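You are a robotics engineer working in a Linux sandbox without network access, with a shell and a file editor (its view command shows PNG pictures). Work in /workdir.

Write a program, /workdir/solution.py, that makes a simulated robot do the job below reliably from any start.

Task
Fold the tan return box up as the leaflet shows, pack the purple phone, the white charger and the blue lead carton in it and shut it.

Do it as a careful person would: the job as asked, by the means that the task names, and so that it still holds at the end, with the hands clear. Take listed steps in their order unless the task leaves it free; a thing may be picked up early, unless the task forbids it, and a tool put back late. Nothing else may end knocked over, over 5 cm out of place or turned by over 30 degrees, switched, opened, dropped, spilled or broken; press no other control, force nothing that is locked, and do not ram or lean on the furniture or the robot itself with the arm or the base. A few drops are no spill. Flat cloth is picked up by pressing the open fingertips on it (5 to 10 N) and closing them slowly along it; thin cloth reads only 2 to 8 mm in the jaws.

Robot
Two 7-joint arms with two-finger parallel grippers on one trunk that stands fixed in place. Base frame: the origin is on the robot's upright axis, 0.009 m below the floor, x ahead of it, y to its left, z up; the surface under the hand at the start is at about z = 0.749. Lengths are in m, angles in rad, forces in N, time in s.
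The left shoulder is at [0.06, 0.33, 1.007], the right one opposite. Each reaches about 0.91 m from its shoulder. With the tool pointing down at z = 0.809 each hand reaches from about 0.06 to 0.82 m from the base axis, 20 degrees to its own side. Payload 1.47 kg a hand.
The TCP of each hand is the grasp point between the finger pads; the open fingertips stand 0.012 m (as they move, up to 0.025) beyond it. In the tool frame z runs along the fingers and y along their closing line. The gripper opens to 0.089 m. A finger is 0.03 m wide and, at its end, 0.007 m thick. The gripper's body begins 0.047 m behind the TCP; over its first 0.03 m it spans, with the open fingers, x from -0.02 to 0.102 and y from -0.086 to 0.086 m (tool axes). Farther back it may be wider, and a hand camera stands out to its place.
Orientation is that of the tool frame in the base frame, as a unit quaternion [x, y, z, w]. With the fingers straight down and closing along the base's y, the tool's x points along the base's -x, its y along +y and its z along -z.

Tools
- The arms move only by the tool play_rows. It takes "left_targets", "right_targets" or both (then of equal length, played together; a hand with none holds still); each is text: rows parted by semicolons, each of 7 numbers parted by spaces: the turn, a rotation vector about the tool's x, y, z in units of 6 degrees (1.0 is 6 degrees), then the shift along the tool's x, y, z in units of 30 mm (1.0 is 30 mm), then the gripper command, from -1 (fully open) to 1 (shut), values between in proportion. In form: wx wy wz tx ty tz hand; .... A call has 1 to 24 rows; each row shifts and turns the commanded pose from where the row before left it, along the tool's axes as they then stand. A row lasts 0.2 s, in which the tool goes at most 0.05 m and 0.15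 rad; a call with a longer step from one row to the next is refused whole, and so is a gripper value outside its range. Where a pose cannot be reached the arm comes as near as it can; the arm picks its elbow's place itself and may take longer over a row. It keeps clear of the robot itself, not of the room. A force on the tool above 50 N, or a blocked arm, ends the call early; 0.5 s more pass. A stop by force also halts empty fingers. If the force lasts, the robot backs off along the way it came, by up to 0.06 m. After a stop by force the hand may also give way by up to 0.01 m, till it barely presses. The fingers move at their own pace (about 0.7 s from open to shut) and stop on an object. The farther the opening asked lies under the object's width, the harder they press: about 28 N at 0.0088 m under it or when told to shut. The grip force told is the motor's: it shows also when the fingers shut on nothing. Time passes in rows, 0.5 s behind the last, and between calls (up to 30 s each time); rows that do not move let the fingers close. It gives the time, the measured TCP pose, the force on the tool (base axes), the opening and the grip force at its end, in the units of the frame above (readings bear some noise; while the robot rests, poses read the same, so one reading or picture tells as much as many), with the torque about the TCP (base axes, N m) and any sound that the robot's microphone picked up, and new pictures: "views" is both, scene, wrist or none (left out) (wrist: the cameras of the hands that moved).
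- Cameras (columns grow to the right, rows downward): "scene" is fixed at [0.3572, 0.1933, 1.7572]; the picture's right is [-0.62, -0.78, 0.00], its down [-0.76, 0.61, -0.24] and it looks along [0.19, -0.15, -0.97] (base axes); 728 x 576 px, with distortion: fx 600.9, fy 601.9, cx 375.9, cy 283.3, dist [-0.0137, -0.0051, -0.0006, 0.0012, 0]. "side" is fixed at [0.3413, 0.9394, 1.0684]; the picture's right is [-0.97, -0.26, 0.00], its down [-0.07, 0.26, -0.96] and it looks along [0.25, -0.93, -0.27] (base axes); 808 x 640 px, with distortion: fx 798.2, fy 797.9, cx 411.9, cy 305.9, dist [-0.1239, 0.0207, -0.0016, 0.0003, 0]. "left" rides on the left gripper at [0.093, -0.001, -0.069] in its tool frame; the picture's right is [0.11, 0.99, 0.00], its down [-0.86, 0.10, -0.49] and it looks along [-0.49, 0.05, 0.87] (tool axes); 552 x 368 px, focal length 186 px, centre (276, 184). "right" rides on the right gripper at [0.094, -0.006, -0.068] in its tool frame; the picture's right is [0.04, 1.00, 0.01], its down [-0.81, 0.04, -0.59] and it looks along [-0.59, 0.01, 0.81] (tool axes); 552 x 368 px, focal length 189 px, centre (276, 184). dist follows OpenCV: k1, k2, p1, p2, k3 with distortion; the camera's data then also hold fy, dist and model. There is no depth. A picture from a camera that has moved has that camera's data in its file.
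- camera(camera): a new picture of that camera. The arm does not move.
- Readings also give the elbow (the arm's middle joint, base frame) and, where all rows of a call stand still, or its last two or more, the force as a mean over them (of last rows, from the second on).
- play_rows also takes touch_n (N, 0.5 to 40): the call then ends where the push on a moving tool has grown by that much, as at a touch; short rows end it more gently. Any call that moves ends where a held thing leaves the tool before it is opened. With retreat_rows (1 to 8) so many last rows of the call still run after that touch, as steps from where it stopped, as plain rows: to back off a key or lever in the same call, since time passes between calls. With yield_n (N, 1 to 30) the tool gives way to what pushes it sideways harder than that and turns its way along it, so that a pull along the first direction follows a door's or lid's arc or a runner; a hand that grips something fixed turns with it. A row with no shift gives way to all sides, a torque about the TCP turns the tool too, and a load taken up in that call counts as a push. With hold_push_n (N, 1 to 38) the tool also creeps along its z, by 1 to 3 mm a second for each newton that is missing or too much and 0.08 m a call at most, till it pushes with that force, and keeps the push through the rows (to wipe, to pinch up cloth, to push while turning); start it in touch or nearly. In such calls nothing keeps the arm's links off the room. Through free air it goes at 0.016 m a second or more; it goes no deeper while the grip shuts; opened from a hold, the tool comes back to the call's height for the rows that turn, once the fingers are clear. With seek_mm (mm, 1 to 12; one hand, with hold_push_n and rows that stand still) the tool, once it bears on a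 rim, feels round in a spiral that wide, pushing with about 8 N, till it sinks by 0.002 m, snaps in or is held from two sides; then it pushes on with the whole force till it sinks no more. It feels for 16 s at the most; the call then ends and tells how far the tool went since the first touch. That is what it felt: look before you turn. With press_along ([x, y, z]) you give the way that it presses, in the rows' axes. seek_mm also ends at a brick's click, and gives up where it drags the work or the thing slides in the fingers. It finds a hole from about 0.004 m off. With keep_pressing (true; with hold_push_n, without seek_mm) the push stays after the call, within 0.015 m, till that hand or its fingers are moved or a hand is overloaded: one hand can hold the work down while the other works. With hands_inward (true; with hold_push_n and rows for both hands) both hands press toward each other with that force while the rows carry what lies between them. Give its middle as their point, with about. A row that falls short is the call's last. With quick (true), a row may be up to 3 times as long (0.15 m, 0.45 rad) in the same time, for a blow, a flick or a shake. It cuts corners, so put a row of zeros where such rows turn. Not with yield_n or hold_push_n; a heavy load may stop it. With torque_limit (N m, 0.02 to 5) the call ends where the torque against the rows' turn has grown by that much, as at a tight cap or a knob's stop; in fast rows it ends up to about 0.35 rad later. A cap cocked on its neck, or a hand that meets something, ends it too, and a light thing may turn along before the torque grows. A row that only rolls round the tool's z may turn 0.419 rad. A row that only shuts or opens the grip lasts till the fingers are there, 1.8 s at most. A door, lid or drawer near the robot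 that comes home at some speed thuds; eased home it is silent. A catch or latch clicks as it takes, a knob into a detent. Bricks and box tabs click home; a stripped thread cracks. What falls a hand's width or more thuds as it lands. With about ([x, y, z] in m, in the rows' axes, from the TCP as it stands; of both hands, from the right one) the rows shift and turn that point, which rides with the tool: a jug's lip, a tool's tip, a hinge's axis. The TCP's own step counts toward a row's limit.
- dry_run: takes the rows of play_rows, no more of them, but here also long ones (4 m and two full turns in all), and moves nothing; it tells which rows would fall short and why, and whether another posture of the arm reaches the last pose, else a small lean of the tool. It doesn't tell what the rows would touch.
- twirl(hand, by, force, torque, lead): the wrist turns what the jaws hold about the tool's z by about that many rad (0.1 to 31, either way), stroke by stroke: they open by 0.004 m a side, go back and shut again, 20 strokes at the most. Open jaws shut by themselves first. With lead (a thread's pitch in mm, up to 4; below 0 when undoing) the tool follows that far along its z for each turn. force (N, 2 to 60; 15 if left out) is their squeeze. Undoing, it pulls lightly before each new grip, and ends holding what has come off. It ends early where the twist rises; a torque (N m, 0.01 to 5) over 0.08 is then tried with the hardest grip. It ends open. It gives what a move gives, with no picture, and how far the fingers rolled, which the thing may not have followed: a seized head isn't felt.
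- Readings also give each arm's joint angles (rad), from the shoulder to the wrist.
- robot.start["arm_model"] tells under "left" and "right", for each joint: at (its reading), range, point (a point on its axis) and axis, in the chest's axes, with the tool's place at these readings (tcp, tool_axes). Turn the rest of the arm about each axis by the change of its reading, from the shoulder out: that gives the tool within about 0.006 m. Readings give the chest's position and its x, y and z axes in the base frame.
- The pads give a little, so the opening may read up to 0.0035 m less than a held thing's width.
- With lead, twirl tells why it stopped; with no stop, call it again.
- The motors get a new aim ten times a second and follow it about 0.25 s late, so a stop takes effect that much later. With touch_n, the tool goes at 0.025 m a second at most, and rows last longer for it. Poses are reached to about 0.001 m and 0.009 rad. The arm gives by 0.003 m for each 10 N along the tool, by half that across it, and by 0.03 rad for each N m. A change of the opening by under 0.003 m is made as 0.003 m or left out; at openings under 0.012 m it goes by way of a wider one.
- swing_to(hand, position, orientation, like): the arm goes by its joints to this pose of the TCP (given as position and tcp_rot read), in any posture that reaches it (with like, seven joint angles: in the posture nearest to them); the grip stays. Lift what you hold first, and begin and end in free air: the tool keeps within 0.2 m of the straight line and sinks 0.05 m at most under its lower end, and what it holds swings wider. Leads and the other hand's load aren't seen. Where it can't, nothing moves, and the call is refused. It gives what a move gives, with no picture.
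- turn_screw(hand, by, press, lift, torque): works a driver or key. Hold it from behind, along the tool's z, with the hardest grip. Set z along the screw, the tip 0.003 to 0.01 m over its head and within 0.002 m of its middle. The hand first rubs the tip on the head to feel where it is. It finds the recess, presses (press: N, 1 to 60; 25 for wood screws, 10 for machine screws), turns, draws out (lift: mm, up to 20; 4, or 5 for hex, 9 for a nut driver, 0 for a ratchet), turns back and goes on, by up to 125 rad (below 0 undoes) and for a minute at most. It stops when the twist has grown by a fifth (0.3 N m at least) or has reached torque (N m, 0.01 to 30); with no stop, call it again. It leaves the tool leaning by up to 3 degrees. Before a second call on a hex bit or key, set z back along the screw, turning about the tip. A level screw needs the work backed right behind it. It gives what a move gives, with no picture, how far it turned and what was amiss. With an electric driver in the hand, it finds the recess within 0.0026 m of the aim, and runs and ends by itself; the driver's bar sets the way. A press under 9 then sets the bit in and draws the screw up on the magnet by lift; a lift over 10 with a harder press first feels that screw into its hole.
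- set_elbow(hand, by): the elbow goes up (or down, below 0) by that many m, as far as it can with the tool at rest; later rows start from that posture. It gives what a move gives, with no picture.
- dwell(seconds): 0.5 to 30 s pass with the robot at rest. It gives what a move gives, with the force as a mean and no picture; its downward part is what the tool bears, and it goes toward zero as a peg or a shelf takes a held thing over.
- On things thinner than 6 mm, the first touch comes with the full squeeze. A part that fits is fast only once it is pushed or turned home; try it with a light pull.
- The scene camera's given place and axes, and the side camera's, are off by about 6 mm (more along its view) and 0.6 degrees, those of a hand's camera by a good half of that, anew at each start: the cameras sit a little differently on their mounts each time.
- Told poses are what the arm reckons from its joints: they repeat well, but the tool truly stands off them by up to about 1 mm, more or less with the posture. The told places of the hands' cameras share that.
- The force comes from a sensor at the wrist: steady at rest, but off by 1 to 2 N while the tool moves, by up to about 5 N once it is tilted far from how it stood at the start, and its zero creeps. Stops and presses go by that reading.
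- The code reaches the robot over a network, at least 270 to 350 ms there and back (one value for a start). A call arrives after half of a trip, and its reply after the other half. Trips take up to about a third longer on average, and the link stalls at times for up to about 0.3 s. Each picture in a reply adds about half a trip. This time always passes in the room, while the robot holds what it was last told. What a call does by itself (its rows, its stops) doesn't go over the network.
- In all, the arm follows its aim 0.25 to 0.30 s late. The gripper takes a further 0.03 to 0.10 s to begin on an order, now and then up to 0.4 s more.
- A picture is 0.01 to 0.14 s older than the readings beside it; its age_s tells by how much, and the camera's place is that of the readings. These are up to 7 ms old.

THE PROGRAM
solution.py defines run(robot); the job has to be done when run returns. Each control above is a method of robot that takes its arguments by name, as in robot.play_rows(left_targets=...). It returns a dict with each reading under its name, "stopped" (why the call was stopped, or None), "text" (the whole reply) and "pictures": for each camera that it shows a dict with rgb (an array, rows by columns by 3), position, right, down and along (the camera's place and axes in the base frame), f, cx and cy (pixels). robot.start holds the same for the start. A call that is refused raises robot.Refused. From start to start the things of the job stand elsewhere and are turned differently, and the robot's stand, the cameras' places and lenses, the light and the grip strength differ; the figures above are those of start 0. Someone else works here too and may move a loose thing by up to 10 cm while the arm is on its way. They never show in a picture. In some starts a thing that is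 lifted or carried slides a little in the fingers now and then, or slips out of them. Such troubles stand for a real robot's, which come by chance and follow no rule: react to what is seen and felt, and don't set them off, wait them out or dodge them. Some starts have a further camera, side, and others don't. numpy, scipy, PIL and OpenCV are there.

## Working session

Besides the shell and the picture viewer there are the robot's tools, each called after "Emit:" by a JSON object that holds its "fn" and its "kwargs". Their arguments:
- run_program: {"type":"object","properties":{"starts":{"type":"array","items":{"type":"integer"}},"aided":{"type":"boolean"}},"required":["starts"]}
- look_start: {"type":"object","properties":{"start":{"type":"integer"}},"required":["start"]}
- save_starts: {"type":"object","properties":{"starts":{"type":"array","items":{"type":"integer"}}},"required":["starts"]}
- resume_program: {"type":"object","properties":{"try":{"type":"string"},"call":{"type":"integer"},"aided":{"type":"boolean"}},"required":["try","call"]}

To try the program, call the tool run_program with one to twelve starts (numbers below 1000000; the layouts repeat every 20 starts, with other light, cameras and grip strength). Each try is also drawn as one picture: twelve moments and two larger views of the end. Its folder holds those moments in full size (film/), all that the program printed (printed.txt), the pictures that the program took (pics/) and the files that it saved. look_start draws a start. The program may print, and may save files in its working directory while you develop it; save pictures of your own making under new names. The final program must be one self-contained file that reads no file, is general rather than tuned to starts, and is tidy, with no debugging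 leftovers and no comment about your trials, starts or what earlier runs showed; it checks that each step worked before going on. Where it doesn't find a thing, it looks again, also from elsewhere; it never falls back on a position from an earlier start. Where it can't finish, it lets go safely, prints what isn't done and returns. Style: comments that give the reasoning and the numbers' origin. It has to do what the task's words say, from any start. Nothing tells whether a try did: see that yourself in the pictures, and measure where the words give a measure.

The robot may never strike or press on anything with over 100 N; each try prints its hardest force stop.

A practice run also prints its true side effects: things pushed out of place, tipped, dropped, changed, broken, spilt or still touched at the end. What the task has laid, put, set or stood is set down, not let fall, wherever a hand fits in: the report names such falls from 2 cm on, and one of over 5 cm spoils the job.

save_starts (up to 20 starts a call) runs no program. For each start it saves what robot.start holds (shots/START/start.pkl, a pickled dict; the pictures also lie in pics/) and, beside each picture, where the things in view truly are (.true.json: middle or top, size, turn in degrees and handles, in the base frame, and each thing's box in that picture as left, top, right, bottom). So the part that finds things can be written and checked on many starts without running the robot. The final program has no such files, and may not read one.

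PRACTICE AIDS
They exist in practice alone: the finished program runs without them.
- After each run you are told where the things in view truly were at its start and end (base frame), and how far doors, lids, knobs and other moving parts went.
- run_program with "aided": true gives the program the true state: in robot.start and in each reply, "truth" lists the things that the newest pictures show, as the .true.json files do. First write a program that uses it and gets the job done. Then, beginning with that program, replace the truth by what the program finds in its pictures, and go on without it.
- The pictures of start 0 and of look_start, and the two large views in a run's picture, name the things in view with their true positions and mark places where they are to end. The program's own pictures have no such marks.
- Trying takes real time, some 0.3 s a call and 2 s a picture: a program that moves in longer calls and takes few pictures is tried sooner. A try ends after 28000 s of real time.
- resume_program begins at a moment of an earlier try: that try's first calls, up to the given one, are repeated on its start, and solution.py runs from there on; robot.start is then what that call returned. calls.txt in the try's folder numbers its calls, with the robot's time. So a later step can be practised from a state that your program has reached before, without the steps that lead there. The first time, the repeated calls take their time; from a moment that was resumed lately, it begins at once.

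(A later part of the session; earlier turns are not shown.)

```bash
cd /workdir && cat src/1_base.py src/4_arms.py
```

```text
"""Fold the return box, pack the phone, the charger and the lead carton, shut it.

One hand holds the card down while the other folds.  Folded card springs back
to about 0.57 of the largest angle that it was bent to, so whatever has to stand
by itself (sides, ears, wings) is first bent far past the right angle.

Lengths are in mm, angles in degrees and forces in N.  Most places are given in
the box's frame: its origin lies on the table under the middle of the box's
bottom, u runs to the box's right side, v toward its lid and z up.
"""
import itertools
import re
from collections import namedtuple
from functools import partial

import cv2
import numpy as np
from scipy.optimize import least_squares
from scipy.spatial.transform import Rotation

# ---------------------------------------------------------------- geometry

X, Y, Z = np.eye(3)
LEFT, RIGHT = HANDS = ('left', 'right')


class Trouble(Exception):
    """A step didn't come out as it should."""


def vec(*numbers):
    return np.array(numbers, float)


def cos(angle):
    return np.cos(np.radians(angle))


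def sin(angle):
    return np.sin(np.radians(angle))


def norm(v):
    return np.linalg.norm(v, axis=-1)


def wrap(angle, period=360):
    return (angle + period / 2) % period - period / 2


def heading(azimuth):
    return vec(cos(azimuth), sin(azimuth), 0)


def azimuth(v):
    return np.degrees(np.arctan2(v[1], v[0]))


def turn(rotation_vector):
    return Rotation.from_rotvec(np.radians(rotation_vector)).as_matrix()


def turn_vector(matrix):
    return np.degrees(Rotation.from_matrix(matrix).as_rotvec())


def tool(camera, lean=0, toward=0):
    """Tool axes: fingers down, the camera's side at azimuth `camera`, and then
    the wrist leant by `lean` toward azimuth `toward`."""
    return turn(lean * heading(toward + 90)) @ turn(camera * Z) @ np.diag([1., -1, -1])


def rectangle(length, width):
    return vec((-1, -1, 0), (1, -1, 0), (1, 1, 0), (-1, 1, 0)) * (length / 2, width / 2, 0)


def perimeter(corners, count):
    return np.concatenate([np.linspace(a, b, count) for a, b in zip(corners, np.roll(corners, 1, 0))])


class Frame:
    """A level frame in the robot's base frame."""

    def __init__(self, x=0., y=0., z=0., yaw=0.):
        self.origin, self.yaw, self.axes = vec(x, y, z), yaw, turn(yaw * Z)

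    def to_base(self, points):
        return np.asarray(points, float) @ self.axes.T + self.origin

    def from_base(self, points):
        return (np.asarray(points, float) - self.origin) @ self.axes

    def moved(self, u=0., v=0., z=0., yaw=0.):
        return Frame(*self.to_base((u, v, z)), self.yaw + yaw)


class Prism:
    """A convex outline drawn out along z, then turned by `axes` and shifted."""

    def __init__(self, outline, height, axes, shift):
        low = np.c_[np.asarray(outline, float), np.zeros(len(outline))]
        out = np.cross(np.roll(low, -1, 0) - low, Z)
        out *= np.sign(((low - low.mean(0)) * out).sum(1))[:, None] / norm(out)[:, None]
        self.low, self.high = low @ axes.T + shift, (low + height * Z) @ axes.T + shift
        self.normals = np.vstack([out, -Z, Z]) @ axes.T
        self.offsets = (self.normals * np.vstack([self.low, self.low[0], self.high[0]])).sum(1)

    def depth(self, eye, rays):
        """How far each ray goes from its eye till it meets the prism (inf: never)."""
        rate = rays @ self.normals.T
        cut = (self.offsets - eye @ self.normals.T) / np.where(rate == 0, 1e-12, rate)
        near = np.where(rate < 0, cut, 0).max(-1)
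        return np.where(near < np.where(rate >= 0, cut, np.inf).min(-1), near, np.inf)

    def contour(self, eye, spacing):
        """Points on the rim as seen from the eye, each with the rim's direction
        there and a direction that leads off the prism across the line of sight."""
        n = len(self.low)
        faces_eye = self.normals @ eye > self.offsets
        middle = (self.low.mean(0) + self.high.mean(0)) / 2
        found = [np.zeros((0, 3, 3))]
        for i in range(n):
            j = (i + 1) % n
            for a, b, other in ((self.low[i], self.low[j], n), (self.high[i], self.high[j], n + 1),
                                (self.low[j], self.high[j], j)):
                count = int(norm(b - a) / spacing)
                if count and faces_eye[i] != faces_eye[other]:
                    out = np.cross(b - a, a - eye)
                    out *= np.sign(out @ (a - middle)) / norm(out)
                    points = a + np.outer((np.arange(count) + .5) / count, b - a)
                    found.append(np.stack(np.broadcast_arrays(points, (b - a) / norm(b - a), out), 1))
        return np.concatenate(found)


# ---------------------------------------------------------------- the blank

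CARD = 2.8          # thickness of the corrugated card; creases turn about its middle
BOARD_HEIGHT = 6    # of the red board that the three things lie on


def band(half_a, v_a, half_b, v_b):
    return [(-half_a, v_a), (half_a, v_a), (half_b, v_b), (-half_b, v_b)]


# The die-cut pattern as measured on the flat blank.  For each panel: the panel
# that it hangs on, a point of the crease, the azimuth in which it leaves the
# crease, and its outline.
PANELS = {
    'bottom': (None, (0, 0), 0, band(94, -74.1, 94, 74.1)),
    'front wall': ('bottom', (0, -74.1), -90, band(95, -74.1, 95, -112.2)),
    'wall top': ('front wall', (0, -112.2), -90, band(90.5, -112.2, 90.5, -118.9)),
    'inner wall': ('wall top', (0, -118.9), -90, band(90.5, -118.9, 88, -155.2)),
    'back wall': ('bottom', (0, 74.1), 90, band(91.5, 74.1, 91.5, 112.1)),
    'lid': ('back wall', (0, 112.1), 90, band(89.5, 112.1, 89.5, 249.9)),
    'flap': ('lid', (0, 249.9), 90, band(84, 249.9, 73, 279.6)),
}
SIDES = {'right': 1, 'left': -1}
for _side, _sign in SIDES.items():
    for _name, _parent, _crease, _out, _outline in (
            ('side', 'bottom', (94, 0), 0, [(94, -70.8), (132, -70.8), (132, 70.8), (94, 70.8)]),
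            ('back ear', _side + ' side', (94, 70.8), 90,
             [(97, 70.8), (130, 70.8), (130, 97), (120, 115.8), (97, 115.8)]),
            ('front ear', _side + ' side', (94, -70.8), -90,
             [(97, -70.8), (130, -70.8), (130, -101), (120, -119.6), (97, -119.6)]),
            ('tab', 'inner wall', (0, -155.2), -90, [(34, -155.2), (69, -155.2), (67, -158), (36, -158)]),
            ('wing', 'lid', (89.5, 0), 0,
             [(89.5, 118), (94, 119), (107, 130), (119, 151.6), (119, 232), (89.5, 242)])):
        PANELS[f'{_side} {_name}'] = (_parent, (_sign * _crease[0], _crease[1]), 90 + _sign * (_out - 90),
                                      [(_sign * u, v) for u, v in _outline])


def place_panels(frame, angles):
    """Each panel's turn and shift from the flat pattern into the base frame, with
    the creases bent by `angles` (left out: flat)."""
    placed = {}
    for name, (parent, crease, out, _) in PANELS.items():
        axes, shift = placed[name] = placed.get(parent, (frame.axes, frame.origin))
        if name in angles:
            pivot, bent = vec(*crease, CARD / 2), axes @ turn(angles[name] * heading(out - 90))
            placed[name] = bent, shift + axes @ pivot - bent @ pivot
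    return placed


def box_prisms(frame, angles):
    return {name: Prism(PANELS[name][3], CARD, *placing) for name, placing in place_panels(frame, angles).items()}


# ---------------------------------------------------------------- the arms

PAD = 6.5           # a fingertip's thickness
HALF_FINGER = 15    # half a finger's width
LOST_WAY = 3.5      # how far a sideways push goes before it bears: the joints stick and the pads give
OPEN = 88.8         # the widest opening
SHOULDERS = {LEFT: vec(60, 330, 1007), RIGHT: vec(60, -330, 1007)}


def beyond(gap):
    """How far the fingertips stand beyond the TCP; they swing on 55 mm links."""
    return np.sqrt(55 ** 2 - (gap / 2 - 9.2) ** 2) - 29.4


def underside(width, gap):
    """Points round the parts of the hand that lead when it comes down with that gap and
    closes to that width: pads, their backings, the links, the body, the drive.  They lie
    2 outside the parts, in tool axes from the middle between the fingertips."""
    parts = [(-17, 17, width / 2, gap / 2 + PAD + 2, 0), (-17, 17, width / 2, gap / 2 + 15, -13),
             (-27, 27, 0, gap / 2 + 27, -45), (-30, 104, 0, gap / 2 + 44, -72), (-62, 0, 0, 45, -110)]
    half = np.concatenate([perimeter(vec((a, c, z), (b, c, z), (b, d, z), (a, d, z)), 14) for a, b, c, d, z in parts])
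    return np.r_[half, half * (1, -1, 1)]


class Way:
    """A waypoint: the tool's point `at` (tool axes, from the middle between the
    fingertips) lies at `point` and pushes with the force `push`.  The fingers
    stand `gap` apart and are told to close `squeeze` more.  The hand comes by
    at most `step` a row."""

    def __init__(self, point, axes, gap=0, at=(0, 0, 0), step=40, push=(0, 0, 0), squeeze=0):
        self.point, self.axes, self.step, self.push = vec(*point), axes, step, vec(*push)
        self.at, self.opening = vec(*at) + beyond(gap) * Z, gap - squeeze


class Arms:
    """Plays waypoints that are given in `frame`."""

    def __init__(self, robot):
        self.robot, self.reading, self.frame = robot, robot.start, Frame()
        self.model = robot.start['arm_model']
        # Rows go on from the commanded pose, which no reading tells, so it is kept here.
        self.aim = {hand: self.pose(hand) for hand in HANDS}
        self.opening = {hand: self.gap(hand) for hand in HANDS}
        self.height_error = dict.fromkeys(HANDS, 0.)
        self.clicks = 0

    def pose(self, hand):
        return (1000 * vec(*self.reading[hand + '_position']),
                Rotation.from_quat(self.reading[hand + '_tcp_rot']).as_matrix())

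    def gap(self, hand):
        return 1000 * self.reading[hand + '_finger_gap']

    def grip_force(self, hand):
        return self.reading[hand + '_gripper_force']

    def force(self, hand):
        return vec(*self.reading[hand + '_wrist_force']) @ self.frame.axes

    def tip(self, hand, at=(0, 0, 0)):
        position, axes = self.pose(hand)
        return self.frame.from_base(position + axes @ (at + beyond(self.gap(hand)) * Z)) - self.height_error[hand] * Z

    def body(self, hand):
        """The hand behind its fingers, with its camera and the wrist."""
        position, axes = self.pose(hand)
        return Prism(rectangle(180, 100)[:, :2] + (25, 0), 290, axes, position - 320 * axes[:, 2])

    def here(self, hand, shift=(0, 0, 0), opening=None, step=40, relaxed=False):
        """A waypoint off the commanded pose or, relaxed, off the measured one."""
        position, axes = self.pose(hand) if relaxed else self.aim[hand]
        opening = self.opening[hand] if opening is None else opening
        point = self.frame.from_base(position) - self.height_error[hand] * Z + shift
        return Way(point, self.frame.axes.T @ axes, opening, -beyond(opening) * Z, step)

    def give(self, hand, axes, at, force):
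        """How far the tool shifts and turns under a force at its point `at`.

        The stiffnesses (N m/rad of joints, trunk and tool, N/m along and across
        the tool) come from presses on a table.  The shift is kept to 25 mm, as
        an arm that lags its aim by more counts as blocked.
        """
        model, spin, shift, joints = self.model[hand], np.eye(3), np.zeros(3), []
        for axis, point, angle in zip(model['axis'], model['point'],
                                      np.subtract(self.reading[hand + '_joint angles'], model['at'])):
            axis, point = spin @ axis, spin @ point + shift
            step = turn(np.degrees(angle) * axis)
            spin, shift = step @ spin, step @ (shift - point) + point
            joints.append((axis, point))
        tcp = spin @ model['tcp'] + shift
        jacobian = np.array([np.r_[np.cross(axis, tcp - point), axis]
                             for axis, point in joints + [(axis, -Z) for axis in (X, Y, Z)]])
        load = np.r_[force, np.cross(axes @ at / 1000, force)]
        along = axes[:, 2] * (axes[:, 2] @ force)
        bend = (jacobian @ load / vec(1540, 1210, 915, 645, 430, 720, 230, 10700, 10700, 4870)) @ jacobian
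        bend += np.r_[along / 3990 + (force - along) / 11090, load[3:] / 31.3]
        bend *= .025 / max(norm(bend[:3]), .025)
        return 1000 * bend[:3], np.degrees(bend[3:])

    def target(self, hand, way):
        """The TCP's pose to command for a waypoint."""
        axes = self.frame.axes @ way.axes
        shift, twist = self.give(hand, axes, way.at, self.frame.axes @ way.push)
        position = self.frame.to_base(way.point) + self.height_error[hand] * Z - axes @ way.at
        return position + shift, turn(twist) @ axes

    def slack(self, hand, ways):
        """The reach that is left at the farthest waypoint.  Upper arm and forearm
        span 649; the wrist sits 247 behind the TCP and 76 to the side."""
        def left_over(position, axes):
            arm = position - 247 * axes[:, 2] - SHOULDERS[hand]
            along = arm @ axes[:, 2]
            return 649 - np.hypot(along, norm(arm - along * axes[:, 2]) - 76)
        return min(left_over(*self.target(hand, way)) for way in ways)

    def leaning(self, hand, camera, point):
        """Tool axes for work near a point, leant toward the shoulder as far as reach asks."""
        home = azimuth(self.frame.from_base(SHOULDERS[hand]) - point)
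        for lean in range(0, 41, 4):
            if self.slack(hand, [Way(point, tool(camera, lean, home))]) > 25:
                break
        return tool(camera, lean, home)

    @staticmethod
    def split(hand, axes):
        """The camera's azimuth, in the range that the last joint allows, and the lean."""
        lean = np.degrees(np.arccos(min(-axes[2, 2], 1))) * heading(azimuth(-axes[:, 2]) + 90)
        middle = 330 if hand == LEFT else 30
        return middle + wrap(azimuth(turn(-lean) @ axes[:, 0]) - middle), lean

    def steps(self, hand, start, goal, opening, at=np.zeros(3), step=30, least=1):
        """Poses from start to goal, within a row's limits of 50 mm and 8.6 degrees."""
        (camera_a, lean_a), (camera_b, lean_b) = self.split(hand, start[1]), self.split(hand, goal[1])
        a, b = start[0] + start[1] @ at, goal[0] + goal[1] @ at
        count = max(least, int(np.ceil(max(norm(b - a) / step, abs(camera_b - camera_a) / 7.6,
                                           norm(lean_b - lean_a) / 7.5) - 1e-6)))
        while True:
            poses = []
            for k in np.arange(1, count + 1) / count:
                axes = turn(lean_a + k * (lean_b - lean_a)) @ tool(camera_a + k * (camera_b - camera_a))
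                poses.append((a + k * (b - a) - axes @ at, axes, opening))
            if all(norm(q[0] - p[0]) < 48 and norm(turn_vector(p[1].T @ q[1])) < 8.4
                   for p, q in zip([start] + poses, poses)):
                return poses
            count += 1

    def move(self, hand, *ways, **options):
        return self.move_both({hand: ways}, **options)

    def move_both(self, ways, in_step=False, **options):
        """Go through each hand's waypoints, if asked in step; True if a touch ended the move."""
        paths = {hand: [self.aim[hand]] for hand in ways}
        for stage in itertools.zip_longest(*ways.values()):
            legs = {hand: (paths[hand][-1], self.target(hand, way), way.opening, way.at, way.step)
                    for hand, way in zip(ways, stage) if way}
            least = max(len(self.steps(hand, *leg)) for hand, leg in legs.items()) if in_step else 1
            for hand, leg in legs.items():
                paths[hand] += self.steps(hand, *leg, least)
        return self.play({hand: path[1:] for hand, path in paths.items()}, **options)

    def rows(self, hand, path):
        rows = []
        for position, axes, opening in path:
            last_position, last_axes = self.aim[hand]
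            numbers = (*turn_vector(last_axes.T @ axes) / 6, *(position - last_position) @ last_axes / 30,
                       np.clip(1 - 2 * opening / OPEN, -1, 1))
            rows.append(' '.join(f'{n:.5f}' for n in numbers))
            self.aim[hand], self.opening[hand] = (position, axes), opening
        return ';'.join(rows)

    def play(self, paths, carrying=False, **options):
        while count := max(map(len, paths.values())):
            paths = {hand: path + path[-1:] * (count - len(path)) for hand, path in paths.items()}
            self.call('play_rows', **{hand + '_targets': self.rows(hand, path[:24]) for hand, path in paths.items()},
                      **options)
            stop, aimed = self.reading['stopped'], self.aim
            short = re.search(r'.*out of reach.*', self.reading['text'])
            if not stop and not short:
                paths = {hand: path[24:] for hand, path in paths.items()}
                continue
            # A stop makes the measured poses the commanded ones, and so ends any press.
            self.aim = {hand: self.pose(hand) if stop or hand in paths else aimed[hand] for hand in HANDS}
            if stop and 'touch_n' in options and 'as much as was asked' in stop:
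                return True
            if short or carrying or 'left the tool' not in stop:
                raise Trouble(stop or short[0])
            # Card that slides off a spread finger reads like a lost load; go on from there.
            row = re.search(r'row (\d+)', stop)
            done = min(int(row[1]) if row else 24, count - 1)
            paths = {hand: paths[hand][done:] if hand in paths else [(*aimed[hand], self.opening[hand])]
                     for hand in HANDS}
            paths = {hand: self.steps(hand, self.aim[hand], path[0], path[0][2]) + path[1:]
                     for hand, path in paths.items()}
        return False

    def call(self, control, **arguments):
        try:
            self.reading = getattr(self.robot, control)(**arguments)
        except self.robot.Refused as refusal:
            raise Trouble(f'{control} was refused: {refusal}') from refusal
        self.clicks += sum(line.count('click') for line in self.reading['text'].splitlines() if 'heard' in line)

    def wait(self, seconds):
        self.call('dwell', seconds=seconds)

    def set_grip(self, hand, opening):
        self.move(hand, self.here(hand, opening=opening))

    def settle(self, hand):
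        """For a hand in free air: drop an error in the kept aim."""
        if norm(self.pose(hand)[0] - self.aim[hand][0]) > 1.8:
            self.aim[hand] = self.pose(hand)

    def swing(self, hand, way):
        """Go to a waypoint with the elbow up, clear of the wall and of the other arm."""
        position, axes = self.target(hand, way)
        sign, out = (-1 if hand == LEFT else 1), azimuth(position - SHOULDERS[hand])
        roll = np.radians(wrap(out - self.split(hand, axes)[0]))
        self.call('swing_to', hand=hand, position=list(position / 1000),
                  orientation=list(Rotation.from_matrix(axes).as_quat()),
                  like=[sign * np.radians(out), .5, 0, 1.5, 0, 1.1, sign * roll])
        self.aim[hand] = position, axes
        self.settle(hand)
        if self.reading['stopped']:
            raise Trouble(self.reading['stopped'])
```

```bash
cd /workdir && cat src/5_fold.py | head -300
```

```text
# ---------------------------------------------------------------- folding

# How the front's three creases stand by themselves after each stage.
FRONT = {stage: dict(zip(('front wall', 'wall top', 'inner wall'), angles)) for stage, angles in
         {'flat': (0, 0, 0), 'prised': (0, 13, 0), 'lifted': (20, 13, 0), 'raised': (50, 31, 0), 'rolled': (52, 57, 32),
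          'locked': (89, 86, 94)}.items()}


class Crease:
    """Where a panel is worked: a point of its crease, and the panel's width from there."""

    def __init__(self, name, v, width):
        (u, _), self.out = PANELS[name][1:3]
        self.name, self.width = name, width
        self.pivot, self.outward = vec(u, v, CARD / 2), heading(self.out)

    def along(self, angle):
        return self.outward * cos(angle) + Z * sin(angle)

    def onward(self, angle):
        return Z * cos(angle) - self.outward * sin(angle)

    def point(self, angle, short=0):
        """On the face that is pushed, `short` of the free edge."""
        return self.pivot + (self.width - short) * self.along(angle) - CARD / 2 * self.onward(angle)


def front_point(wall, top, inner, out, off=0):
    """A point `out` along the inner wall, `off` its outer face, when the front's
    three creases are bent so; and the way that a push on that face goes."""
    def along(angle):
        return vec(0, -cos(angle), sin(angle))
    total = wall + top + inner
    onward = along(total + 90)
    return (vec(0, -74.1, CARD / 2) + 38.1 * along(wall) + 6.7 * along(wall + top) + out * along(total)
            - (CARD / 2 + off) * onward), onward


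def lid_point(wall, slope, out):
    """A point on the lid's outer face, with the back wall and the lid at these slopes."""
    return (vec(0, 74.1, CARD / 2) + 38 * vec(0, cos(wall), sin(wall)) + out * vec(0, cos(slope), sin(slope))
            + CARD / 2 * vec(0, sin(slope), -cos(slope)))


def clearance(frame, zones, board):
    """How far the board keeps off zones (half width, least v, greatest v) of a frame."""
    rim = frame.from_base(perimeter(board, 30))
    return min(np.max([abs(rim[:, 0]) - half, low - rim[:, 1], rim[:, 1] - high], 0).min()
               for half, low, high in zones)


class Folder:
    """Finds the box and folds it.  `arms.frame` is the box's frame as last seen."""

    def __init__(self, robot):
        self.robot, self.arms = robot, Arms(robot)
        self.casts = {name: colour_cast(picture['rgb']) for name, picture in robot.start['pictures'].items()}
        self.mounts = {}
        self.angles = {}
        self.doubts = []
        self.holding = None
        self.place = self.packing_place = self.board = self.edge = None

    # ------------------------------------------------------------ looking

    def view(self, camera):
        return View(self.robot.camera(camera=camera)['pictures'][camera], self.casts[camera],
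                    self.mounts.get(camera, np.zeros(6)), [self.arms.body(hand) for hand in HANDS if hand != camera])

    def doubt(self, *names, angles=range(0, 110, 10)):
        """Have the next looks measure these creases."""
        self.doubts = [[{name: angle} for angle in angles] for name in names]

    def look(self, reach=12):
        """Measure the box's place anew, and the creases that are in doubt."""
        frame, angles, loose = self.arms.frame, self.angles, ()
        if self.mounts:
            views = [self.view(hand) for hand in HANDS]
            for choices in self.doubts:
                angles = likeliest(views, frame, [choices[0] | angles] + [angles | choice for choice in choices])
            # Flat panels fix the box's place, and the wall's top is too narrow to be measured.
            loose = {name for choices in self.doubts for name in choices[0] if abs(angles[name]) > 4} - {'wall top'}
            fit = fit_box(views, frame, angles, loose, reach)
        else:
            fit = fit_box([self.view(LEFT)], frame, angles, reach=reach, free_z=True)
        if fit is None:
            raise Trouble("the box isn't seen where it was")
        self.arms.frame = Frame(*fit[0].origin[:2], frame.origin[2], fit[0].yaw)
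        self.angles = angles | {name: fit[1][name] for name in loose}

    def check(self, least, *names):
        for name in names:
            if self.angles[name] < least:
                raise Trouble(f'the {name} stands at only {self.angles[name]:.0f} degrees')

    def relocate(self):
        """Look at the box, and seek it with all cameras if it has gone from its last place."""
        try:
            self.look()
        except Trouble:
            views = [self.view(camera) for camera in (*HANDS, 'scene')]
            self.arms.frame = search_box(views, self.arms.frame, self.angles, 150)
            self.look(reach=20)

    def over(self, hand, point, camera, gap=0):
        return Way(point, self.arms.leaning(hand, camera, point), gap)

    def aside(self, hand):
        """A waypoint on the hand's own side from which its camera sees the box."""
        return self.over(hand, vec(-20, 270 if hand == LEFT else -190, 170), 0, 30)

    def hover(self, hand, u, v, camera, gap=0, height=100):
        self.arms.move(hand, self.over(hand, vec(u, v, height), camera, gap))
        self.arms.settle(hand)

    # ------------------------------------------------------------ placing the blank

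    def survey(self):
        """Find the blank, the table's edge and the board, if need be from several places."""
        arms = self.arms
        arms.move_both({hand: [arms.here(hand, max(1000 - arms.pose(hand)[0][2], 0) * Z)] for hand in HANDS})
        rough = search_box([self.view(camera) for camera in (*HANDS, 'scene')], Frame(570, 50, 745), {}, 350)
        arms.frame = Frame(*np.clip(rough.origin, (450, -150, 0), (600, 220, 999)))
        # The hands turn their cameras round by the inner side, so they part first.
        arms.move(LEFT, arms.here(LEFT, (0, 220 - arms.tip(LEFT)[1], 0)))
        arms.swing(RIGHT, Way((0, -220, 240), tool(0), OPEN))
        arms.swing(LEFT, Way((0, 120, 240), tool(0), OPEN))
        views = []
        for ahead, apart in ((0, 0), (70, 60), (-70, 120)):
            for hand, v, camera in ((LEFT, 120 + apart, 0), (RIGHT, -220 - apart, 0), (RIGHT, -220 - apart, 80)):
                self.hover(hand, ahead, v, camera, OPEN, 240)
                views.append(self.view(hand))
            fit = fit_box(views[-3:-2], search_box(views[-3:], rough, {}, 200), {}, reach=20, free_z=True)
            if fit:
                self.edge, self.board = find_table_edge(views, fit[0]), find_board(views, fit[0])
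                if self.edge and self.board is not None:
                    arms.frame = fit[0]
                    return self.choose_place()
        raise Trouble("the flat box, the table's edge or the board wasn't found")

    def choose_place(self):
        arms, box, edge = self.arms, self.arms.frame, self.edge
        # Both hands reach all creases when the box lies square to the table, some
        # 470 ahead.  Its bottom stays on the table, the hands stay within the
        # stretch that the blank has left free, and its front keeps off the board.
        # Where that puts it far ahead, it goes to the left for the left hand's sake.
        free = edge.from_base(box.to_base(plane(vec(-119, 119), vec(-119, 240))))[..., 0].max()
        for y in np.arange(min(40, box.origin[1] + 180), 330, 5):
            rim = edge.moved(v=(y - edge.to_base(130 * X)[1]) / cos(edge.yaw))
            self.place = rim.moved(np.clip(470 - rim.origin[0], 100, max(135, free - 185)))
            farthest = Way(box.from_base(self.place.to_base(137 * X)), tool(0, 10, edge.yaw - box.yaw), 0, 22 * X)
            if (clearance(self.place, [(150, -170, 300), (45, -222, 0)], self.board) > 0
                    and (arms.slack(LEFT, [farthest]) > 22 or y > 160)):
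                break
        self.packing_place = self.place.moved(v=-np.clip(self.place.origin[1] - 10, 0, 90))

    def feel(self, hand, v):
        """Set the fingertips on the flat card and give the height at which they bear."""
        arms = self.arms

        def way(z, step, force=0):
            return Way((0, v, z), tool(0), 44, step=step, push=-force * Z)

        arms.move(hand, way(70, 40), way(20, 20))
        free = arms.force(hand)[2]
        if not arms.move(hand, way(-20, 3), touch_n=4):
            raise Trouble("the fingers didn't meet the card")
        arms.move(hand, way(arms.tip(hand)[2], 40, 8))
        if arms.force(hand)[2] - free < 3:
            raise Trouble("the fingers don't bear on the card")
        height = arms.tip(hand)[2]
        arms.move(hand, way(height + 3, 4), way(70, 40))
        return height

    def slide(self):
        """Slide the box to its place under both hands' shut fingertips.  The farther
        apart they press, the better they turn it against the table's friction."""
        arms, bent = self.arms, {name for name, angle in self.angles.items() if angle > 5}
        spots = {LEFT: (190 if 'flap' in bent else 264) * Y, RIGHT: (-30 if 'wall top' in bent else -135) * Y}
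        self.let_go()
        for count in range(4):
            arms.move_both({hand: [self.over(hand, vec(0, v, 150), 0)] for hand, v in ((LEFT, 150), (RIGHT, -110))})
            for hand in HANDS:
                arms.settle(hand)
            self.relocate()
            if norm((self.place.origin - arms.frame.origin)[:2]) < 10 and abs(wrap(self.place.yaw - arms.frame.yaw)) < 3:
                return
            if not count and not self.mounts:
                arms.frame = arms.frame.moved(z=self.feel(LEFT, 150) - CARD)
            path = self.slide_path(90 if 'inner wall' in bent else 158)
            arms.move_both({hand: [self.over(hand, spot + 80 * Z, 0)] for hand, spot in spots.items()})
            arms.move_both({hand: self.drag(hand, arms.frame.from_base([frame.to_base(spot) for frame in path]))
                            for hand, spot in spots.items()}, in_step=True)
            arms.frame = path[-1]
        raise Trouble("the box doesn't slide to its place")

    def slide_path(self, front):
        """The box's frames on the way, bowed away from the board as little as keeps off it."""
        frame = self.arms.frame
        zones = [(132, 38 - front, 240), (95, -front, 280)]
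        goal, yaw = frame.from_base(self.place.origin) * (1, 1, 0), wrap(self.place.yaw - frame.yaw)
        away = -heading(azimuth(frame.from_base(self.board.mean(0))))

        def path(bow):
            return [frame.moved(*k * goal + bow * min(k, 1 - k, .1) * 10 * away, yaw * ramp(k, .1, .9))
                    for k in np.linspace(0, 1, 11)]

        def room(bow):
            return min(clearance(place, zones, self.board) for place in path(bow)[1:])
        return path(max(range(0, 70, 10), key=lambda bow: min(room(bow), 15)))

    def drag(self, hand, points):
        """Waypoints that draw the card along the points: 12 N down, and 7 N ahead for the friction."""
        axes = min((self.arms.leaning(hand, 0, point) for point in points), key=lambda axes: -axes[2, 2])
        corner = vec(HALF_FINGER, 5, 0) * np.sign(-axes[2].round(3))

        def way(point, up, step, push=(0, 0, 0)):
            return Way(point + (CARD + up) * Z, axes, 0, corner, step, push)

        return [way(points[0], 6, 30), way(points[0], 0, 3), way(points[0], 0, 4, -12 * Z),
                *[way(b, 0, 18, 7 * heading(azimuth(b - a)) - 12 * Z) for a, b in zip(points, points[1:])],
                way(points[-1], 0, 18, -12 * Z), way(points[-1], 3, 4), way(points[-1], 80, 40)]

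    def calibrate(self):
        """Feel the table with each hand and find how the hand cameras sit."""
        arms, views, heights = self.arms, {}, {}
        for hand, other, side in ((LEFT, RIGHT, 1), (RIGHT, LEFT, -1)):
            arms.move(other, Way((-20, 50 - 340 * side, 200), tool(0), 30))
            views[hand] = []
            for camera, v, height in ((0, 210, 170), (-90, 40, 130), (0, -60, 130), (90, 40, 110)):
                self.hover(hand, 0, 30 + side * v, side * camera, OPEN, height)
                views[hand].append(self.view(hand))
            heights[hand] = self.feel(hand, 30 + side * 60)
        arms.frame = arms.frame.moved(z=heights[LEFT] - CARD)
        arms.height_error[RIGHT] += heights[RIGHT] - heights[LEFT]
        self.mounts, arms.frame = calibrate(views, arms.frame)

    # ------------------------------------------------------------ holding down

    def hold(self, hand, v, lean=35, z=CARD, camera=0, force=34):
        """Pin the card at v with shut fingers, the wrist leant out of the other hand's way."""
        arms, other = self.arms, RIGHT if hand == LEFT else LEFT
        if self.holding == (hand, v):
            return
        self.let_go()
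        axes = tool(camera, lean, 90 if hand == LEFT else -90)
        corner = vec(HALF_FINGER, 5, 0) * np.sign(-axes[2].round(3))
        arms.move_both({other: [self.aside(other)],
                        hand: [arms.here(hand)] * 2 + [Way((0, v, 85), axes, at=corner)]})
        arms.settle(hand)
        self.look()
        free = arms.force(hand)[2]
        arms.move(hand, Way((0, v, 60), axes, at=corner), Way((0, v, z + 5), axes, at=corner, step=30),
                  Way((0, v, z), axes, at=corner, step=3), Way((0, v, z), axes, at=corner, step=4, push=-force * Z))
        self.holding = hand, v
        if arms.force(hand)[2] - free < force / 3:
            raise Trouble("the holding hand doesn't bear on the box")

    def let_go(self):
        if self.holding:
            arms, (hand, _), self.holding = self.arms, self.holding, None
            arms.move(hand, *[arms.here(hand, up * Z, step=step, relaxed=True) for up, step in ((0, 6), (6, 6), (85, 40))])

    # ------------------------------------------------------------ single creases

    def pinch(self, crease, camera):
        """Start a panel that lies flat on the table.

        One fingertip presses the card down inside the crease, the other stands on
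        the table and closes on the cut edge.  Rocking the hand on the first lifts
        that edge by friction.  The edge creeps off the pad within two seconds, so
        the hold is short; it leaves the panel up by 5 to 10 degrees.
        """
        arms, out, rise = self.arms, crease.outward, 19
        side = np.sign(tool(camera)[:, 1] @ out)

        def way(z, gap, squeeze=0, press=26, up=0, off=0, step=40, inward=0, on_both=False):
            angle = np.degrees(np.arcsin(z / crease.width))
            edge = crease.point(angle) * (1, 1, 0) + (z + up) * Z + off * out
            axes = tool(camera, np.degrees(np.arcsin((CARD - z) / (gap + 5))) + .3 * (z == 0), crease.out)
            y = 0 if on_both else -gap / 2 - 5
            return Way(edge + side * (y - gap / 2) * axes[:, 1], axes, gap, (0, side * y, 0), step,
                       -press * Z - inward * out, squeeze)

        arms.move(LEFT, way(0, 80, press=0, up=60, off=4), way(0, 80, press=0, up=6, off=4, step=30),
                  way(0, 80, press=0, off=4, step=3), way(0, 80, press=10, off=4, step=3, on_both=True))
        arms.set_grip(LEFT, 66.7)
        lift = [way(rise * part, 73 - 3.3 * k, 6.3, inward=3) for k, part in enumerate((.25, .55, .8, 1))]
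        arms.move(LEFT, way(1.2, 75, 8.3), *lift, *lift[-1:] * 6, way(.65 * rise, 65, 5, 20),
                  way(.4 * rise, 67, 3, 10), way(5, 76, press=0, off=4), way(0, 80, press=0, up=8, off=5))

    def bend(self, crease, camera, to):
        """Bend a flat panel to `to`: pinch it up, then take its edge round with a finger's pad."""
        arms = self.arms
        side = np.sign(tool(camera)[:, 1] @ crease.outward)

        def pad(point, lean, step=10, push=(0, 0, 0)):
            return Way(point, tool(camera, lean, crease.out), 44, (0, 22 * side, 0), step, push)

        self.hover(LEFT, *crease.point(0, 36)[:2], camera, 80)
```

```bash
cd /workdir && cat src/5_fold.py | tail -n +301
```

```text
        self.look()
        self.pinch(crease, camera)
        arms.move(LEFT, pad(crease.point(0, -5) + 8 * Z, 8), pad(crease.point(0, -5) + Z, 8, 4))
        # While the panel is low, only friction lifts its edge, so the pad also pushes toward the crease.
        arms.move(LEFT, *[pad(crease.point(angle, LOST_WAY * inward / 10) + min(8, crease.width * sin(angle) - 1)
                              * tool(camera, lean, crease.out)[:, 2], lean,
                              push=onward * crease.onward(angle) - inward * crease.along(angle))
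                          for angle, lean, inward, onward in ((10, 8, 7, 0), (17, 8, 7, 3), (26, 10, 6, 4.5),
                                                              (38, 10, 3, 4.5), (52, 8, 0, 4.5), (66, 6, 0, 4.5),
                                                              (80, 3, 0, 4.5))],
                  *[pad(crease.point(angle, 8), 0, push=5 * crease.onward(angle))
                    for angle in np.linspace(95, to, 2 + (to > 110))])
        arms.wait(1)
        loaded = arms.force(LEFT)
        arms.move(LEFT, *[pad(crease.point(angle, 8), 0) for angle in np.linspace(to - 10, .45 * to, 6)],
                  pad(crease.point(.45 * to, 8) + 50 * Z, 0, 20))
        if norm(loaded - arms.force(LEFT)) < 1.5:
            raise Trouble(f"the {crease.name} didn't come up")
        self.angles[crease.name] = .52 * to

    def overbend(self, hand, crease, camera, start, stages):
        """Push a raised panel on with shut fingers through (angle, force) stages, let
        the crease take its set, and ease it back to upright."""
        arms = self.arms
        axes = arms.leaning(hand, camera, crease.point(start) + 15 * crease.outward + 20 * Z)
        corner = (0, -PAD * np.sign(axes[:, 1] @ crease.outward), 0)

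        def way(angle, force=0, off=0, up=0, step=10):
            point = crease.point(angle, 6) if angle > 90 else crease.point(angle) - 6 * Z
            return Way(point + off * crease.outward + up * Z, axes, 0, corner, step, force * crease.onward(angle))

        arms.move(hand, *[way(start, off=8, up=40, step=40)] * 2, way(start, off=8, step=14), way(start), way(90, 3),
                  *[way(angle, force) for angle, force in stages])
        arms.wait(2)
        arms.move(hand, *[way(angle) for angle in np.arange(stages[-1][0] - 8, 90, -16)], way(86), way(86, off=6),
                  way(86, off=6, up=40, step=20))
        self.angles[crease.name] = 88
        # A side that is bent far over presses its ears backward on the flat walls.
        for name, (parent, *_) in PANELS.items():
            if parent == crease.name:
                self.angles.setdefault(name, -37)

    def ear(self, hand, side, end):
        """Sweep an ear of a standing side inward with shut fingers, far enough to stay at 90.

        They push low down and near the ear's end, or the side would give instead of the ear.
        """
        su, sv = SIDES[side], 1 if end == 'back' else -1
        axes = self.arms.leaning(hand, 0, vec(su * 150, sv * 112, 10))
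        height = 17 + abs(axes[2, :2]) @ (HALF_FINGER, PAD)

        def way(angle, off=0, up=0, step=12):
            along, outer = vec(-su * sin(angle), sv * cos(angle), 0), vec(su * cos(angle), sv * sin(angle), 0)
            # Before the right angle, the push passes from one corner of the fingers to the next.
            to_middle = vec(su * HALF_FINGER * (1 - 2 * ramp(angle, 45, 90)), sv * (4 + 8 * ramp(angle, 0, 40)), 0)
            return Way(vec(su * 94, sv * 70.8, height + up) + (39 - 2 * sv) * along + (CARD / 2 + off) * outer
                       + to_middle, axes, at=(0, 0, -10), step=step)

        self.arms.move(hand, way(0, 42, 55, 40), way(0, 42, step=20), way(0, step=15))
        self.arms.move(hand, *[way(angle) for angle in np.linspace(15, 155, 10)])
        self.arms.wait(2.5)
        self.arms.move(hand, way(125), way(95, 3), way(95, 3, 55, 20))
        self.angles.update({f'{side} {end} ear': 90, side + ' side': 79})

    # ------------------------------------------------------------ the leaflet's steps

    def stand(self, crease, first, stages, least):
        """Bend a panel so that it stays upright, from wherever an earlier attempt has left it."""
        self.doubt(crease.name)
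        if self.angles.get(crease.name, 0) < 40:
            self.bend(crease, 90, first)
        self.overbend(LEFT, crease, 90, min(self.angles[crease.name], 80), stages)
        self.hover(LEFT, 0, max(crease.pivot[1], 60), 90)
        self.look()
        self.check(least, crease.name)

    def fold_side(self, side):
        self.hold(RIGHT, -45)
        self.stand(Crease(side + ' side', 30, 38), 120, ((110, 5), (138, 8), (161, 15)), 82)

    def fold_ears(self, end):
        hand, names = (LEFT if end == 'back' else RIGHT), [f'{side} {end} ear' for side in SIDES]
        above = (0, 60, 90) if hand == LEFT else (0, -65, -90)
        self.doubt(*names, angles=(-38, 0, 30, 90))
        self.hold(*((RIGHT, -45) if hand == LEFT else (LEFT, 50)))
        for _ in range(3):
            self.hover(hand, *above)
            self.look()
            sides = [side for side, name in zip(SIDES, names) if self.angles[name] < 70]
            if not sides:
                return
            for side in sides:
                self.ear(hand, side, end)
        raise Trouble(f"the {end} ears don't stay folded")

    def right_sides(self):
        """Folding the ears pulls the sides outward a little; a short hold rights them."""
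        self.doubt('right side', 'left side')
        self.hold(LEFT, 50)
        for side in reversed(SIDES):
            self.overbend(RIGHT, Crease(side + ' side', -45, 38), -90, 75, ((93, 4),))
        self.hover(RIGHT, 0, -60, -90)
        self.look()
        self.check(79, 'right side', 'left side')

    def raise_front(self):
        """Hook the front's free edge, bring the wall up and crease it over the ears."""
        arms = self.arms

        def pad(point, step=10, push=(0, 0, 0)):
            return Way(point, tool(0, 4, -90), 44, (0, 22, 0), step, push)

        self.hover(RIGHT, 0, -135, 0, 44)
        self.look()
        hook = [pad((0, -161, 6), 30), pad((0, -161, 0), 3, -2 * Z), pad((0, -155, 0), 3, -2 * Z),
                *[pad((0, LOST_WAY - 155, 0), 3, (0, 8, -2))] * 4]
        # On the flat card only the pad's tip bears on the cut edge.  It holds by friction
        # as long as it pushes along the card, within some 30 degrees.  This bends
        # the wall's top, whose set then keeps the edge 10 off the table for a deep hold.
        ways = []
        for creases in ((1, 0, 0), (3, 2, 2), (5, 5, 5), (3, 11, 9), (0, 28, 11), (0, 38, 11), (0, 44, 11), (0, 50, 11)):
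            point, onward = front_point(*creases, 36.3 - LOST_WAY)
            ways.append(pad(point, push=3.5 * onward + 12 * np.cross(onward, X)))
        arms.move(RIGHT, *hook, *ways, *ways[-1:] * 12, pad(front_point(0, 40, 8, 36.3)[0]),
                  pad(front_point(0, 25, 3, 42)[0]), pad((0, -161, 15)))
        ways = hook + [pad(front_point(wall, 19, 6, 36.3)[0] + LOST_WAY * Y - 10 * Z, push=force * Y)
                       for wall, force in ((4, 7), (11, 6), (19, 6), (29, 5), (42, 3), (56, 1))]
        for *creases, force in ((70, 19, 6, 2.5), (82, 19, 6, 2.5), (91, 22, 9, 6), (91, 38, 10, 6), (91, 55, 10, 6)):
            point, onward = front_point(*creases, 24)
            ways.append(pad(point, push=force * onward))
        arms.move(RIGHT, *ways)
        arms.wait(2)
        loaded = arms.force(RIGHT)
        back = [front_point(*creases, 24, off)[0]
                for *creases, off in ((88, 45, 5, 0), (75, 38, 3, 0), (60, 33, 0, 0), (48, 28, 0, 4))]
        arms.move(RIGHT, *map(pad, back), pad(back[-1] + (0, -5, 30), 30))
        if norm(loaded - arms.force(RIGHT)) < 2:
            raise Trouble("the front wall didn't come up")
        self.angles.update(FRONT['raised'])

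    def roll_front(self):
        """Roll the inner wall over the ears with shut fingers, till its tabs meet the bottom."""
        arms = self.arms

        def way(wall, top, inner, out=30, force=0, lean=0, off=0, up=0, step=10):
            # Once the inner wall points downward, the fingertips' other edge bears on it.
            past = wall + top + inner > 180 + lean
            point, onward = front_point(wall, top, inner, out - 2 * PAD * past, off)
            return Way(point + up * Z, tool(0, lean, -90), 0, (0, PAD if past else -PAD, 0), step,
                       force * onward - 2 * past * Z)

        arms.move(RIGHT, *[way(48, 28, 0, off=10, up=22)] * 3, way(48, 28, 0, off=10), way(48, 28, 0),
                  way(65, 35, 4, force=2), way(80, 42, 6, force=3), way(91, 50, 8, force=5), way(91, 70, 10, 33, 6))
        arms.move(RIGHT, *[way(91, top, inner, out, 7.5, lean, step=4) for top, inner, out, lean in
                           ((92, 12, 37, 0), (97, 30, 38, 0), (97, 48, 39, 0), (96, 62, 39, -6))])
        arms.wait(2)
        arms.move(RIGHT, *[Way((0, v, z), tool(0), step=step) for v, z, step in
                           ((-40, 25, 20), (-36, 40, 10), (-45, 65, 10), (-80, 80, 12), (-110, 80, 15))])
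        self.angles.update(FRONT['rolled'])

    def lock_front(self):
        """Straddle the rolled front, squeeze it together and press its tabs home."""
        arms = self.arms

        def pad(point, lean, gap, step=10, push=(0, 0, 0), squeeze=0):
            return Way(point, tool(0, lean, -90), gap, (0, gap / 2, 0), step, push, squeeze)

        wall = Crease('front wall', -74.1, 38.1)
        # The outer pad stands the wall up; the leant hand keeps the other finger over the roll.
        arms.move(RIGHT, pad((0, -120, 70), 38, 0, 20), *[pad((0, -125, 60), 38, 60, 20)] * 2,
                  pad(wall.point(40, 4) - 4 * wall.onward(40), 38, 60, 15),
                  *[pad(wall.point(angle, 6), 38, 60, push=3 * wall.onward(angle)) for angle in (55, 72, 89)])
        arms.move(RIGHT, *[pad(wall.point(89, 6), 38, gap, push=4 * Y) for gap in (52, 44, 38, 34, 34)],
                  pad(wall.point(89, 6), 0, 34, push=(0, 4, -4)))
        arms.move(RIGHT, *[pad((0, -77, z), 0, 34, 3, -8 * Z) for z in (22, 4, 4)], pad((0, -76, 5), 0, 34))
        for gap, z in ((31, 5), (23, 5), (17, 5), (17, 17)):
            arms.move(RIGHT, *[pad((0, -75.5, z), 0, gap, squeeze=5)] * 2)
        # The pads slide down as they shut, which draws the tabs into their slots.
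        arms.move(RIGHT, *[pad((0, -75.5, 7), 0, 10, 5, -16 * Z, 10)] * 4)
        squeezed = arms.gap(RIGHT)
        arms.move(RIGHT, arms.here(RIGHT, relaxed=True, step=5))
        arms.set_grip(RIGHT, 24)
        arms.move(RIGHT, Way((0, -70, 58), tool(0), 24, step=20))
        if squeezed > 13:
            raise Trouble("the front wall doesn't close up")
        arms.move(RIGHT, *[Way((0, -68, 55), tool(0))] * 2, Way((0, -68, 43), tool(0), step=5),
                  *[Way((0, -68, 41), tool(0), step=4, push=-22 * Z)] * 3)
        arms.move(RIGHT, Way((0, -68, 43), tool(0), step=4), Way((0, -68, 100), tool(0)))
        self.angles.update(FRONT['locked'])

    def fold_front(self):
        self.doubts = [list(FRONT.values())]
        self.hold(LEFT, 50)
        if self.angles.get('front wall', 0) < 36:
            self.raise_front()
            self.look()
            self.check(36, 'front wall')
        if self.angles['wall top'] + self.angles['inner wall'] < 60:
            self.roll_front()
            self.look()
        self.lock_front()
        self.look()
        self.check(78, 'front wall')

    def bring_nearer(self):
        """The front no longer lies on the table, so the lid may come nearer the right hand."""
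        self.place = self.packing_place
        self.slide()

    def fold_wing(self, side):
        self.hold(RIGHT, 146, lean=42)
        self.stand(Crease(side + ' wing', 213, 29.5), 108, ((138, 6), (165, 10)), 90)

    def fold_flap(self):
        """The flap is left springy: it presses on the front wall, and that holds the lid shut."""
        self.hold(RIGHT, 146, lean=42)
        self.doubt('flap')
        if self.angles.get('flap', 0) < 35:
            self.arms.move(LEFT, self.arms.here(LEFT, max(280 - self.arms.tip(LEFT)[1], 0) * Y))
            self.hover(LEFT, 0, 280, 0, 44)
            self.bend(Crease('flap', 249.9, 29.7), 0, 108)
            self.look()
        self.check(35, 'flap')

    def raise_back(self):
        """Stand the back wall up by the flap.  The hand pulls, so that the lid's own
        crease stays straight; then it bends the flap again and leaves the lid half open."""
        arms = self.arms

        def way(slope, lean=0, gap=0, off=(0, 0, 0), pull=0, step=25):
            along = vec(0, cos(slope), sin(slope))
            return Way(vec(0, 74.1, CARD / 2) + 175.8 * along + off, tool(0, lean, -90), gap, (0, 0, 7), step,
                       pull * along)

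        self.doubts = [[{'back wall': wall, 'lid': lid} for wall, lid in
                        ((0, 0), (15, 0), (30, 0), (43, 0), (55, 0), (15, 25), (30, 25), (50, 25), (50, 50),
                         (70, 70), (88, 92))]]
        if self.angles.get('back wall', 0) > 30:
            return
        self.hold(RIGHT, -15, lean=24, force=22)
        self.hover(LEFT, 0, 240, 0, 44)
        self.look()
        arms.move(LEFT, way(0, gap=44, off=(0, 6, 45)), way(0, gap=44, off=(0, 6, 0), step=15),
                  *[way(0, gap=gap) for gap in (30, 18, 8)])
        arms.set_grip(LEFT, 0)
        if arms.gap(LEFT) < 1:
            raise Trouble("the fingers missed the flap")
        arms.move(LEFT, *[way(slope, pull=4) for slope in (0, 20, 35, 50, 65, 80, 90, 96)])
        arms.wait(2)
        arms.move(LEFT, *[way(slope, lean) for slope, lean in ((85, 0), (70, 0), (55, 10), (42, 25), (32, 42))])
        arms.wait(2)
        arms.move(LEFT, way(40, 25), way(48, 12))
        arms.wait(1.5)
        arms.set_grip(LEFT, 30)
        arms.move(LEFT, arms.here(LEFT, 45 * Z, step=25), Way((0, 260, 200), tool(0), 30))
        self.angles.update({'back wall': 43, 'flap': 50})
        self.look()
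        self.check(30, 'back wall')
```

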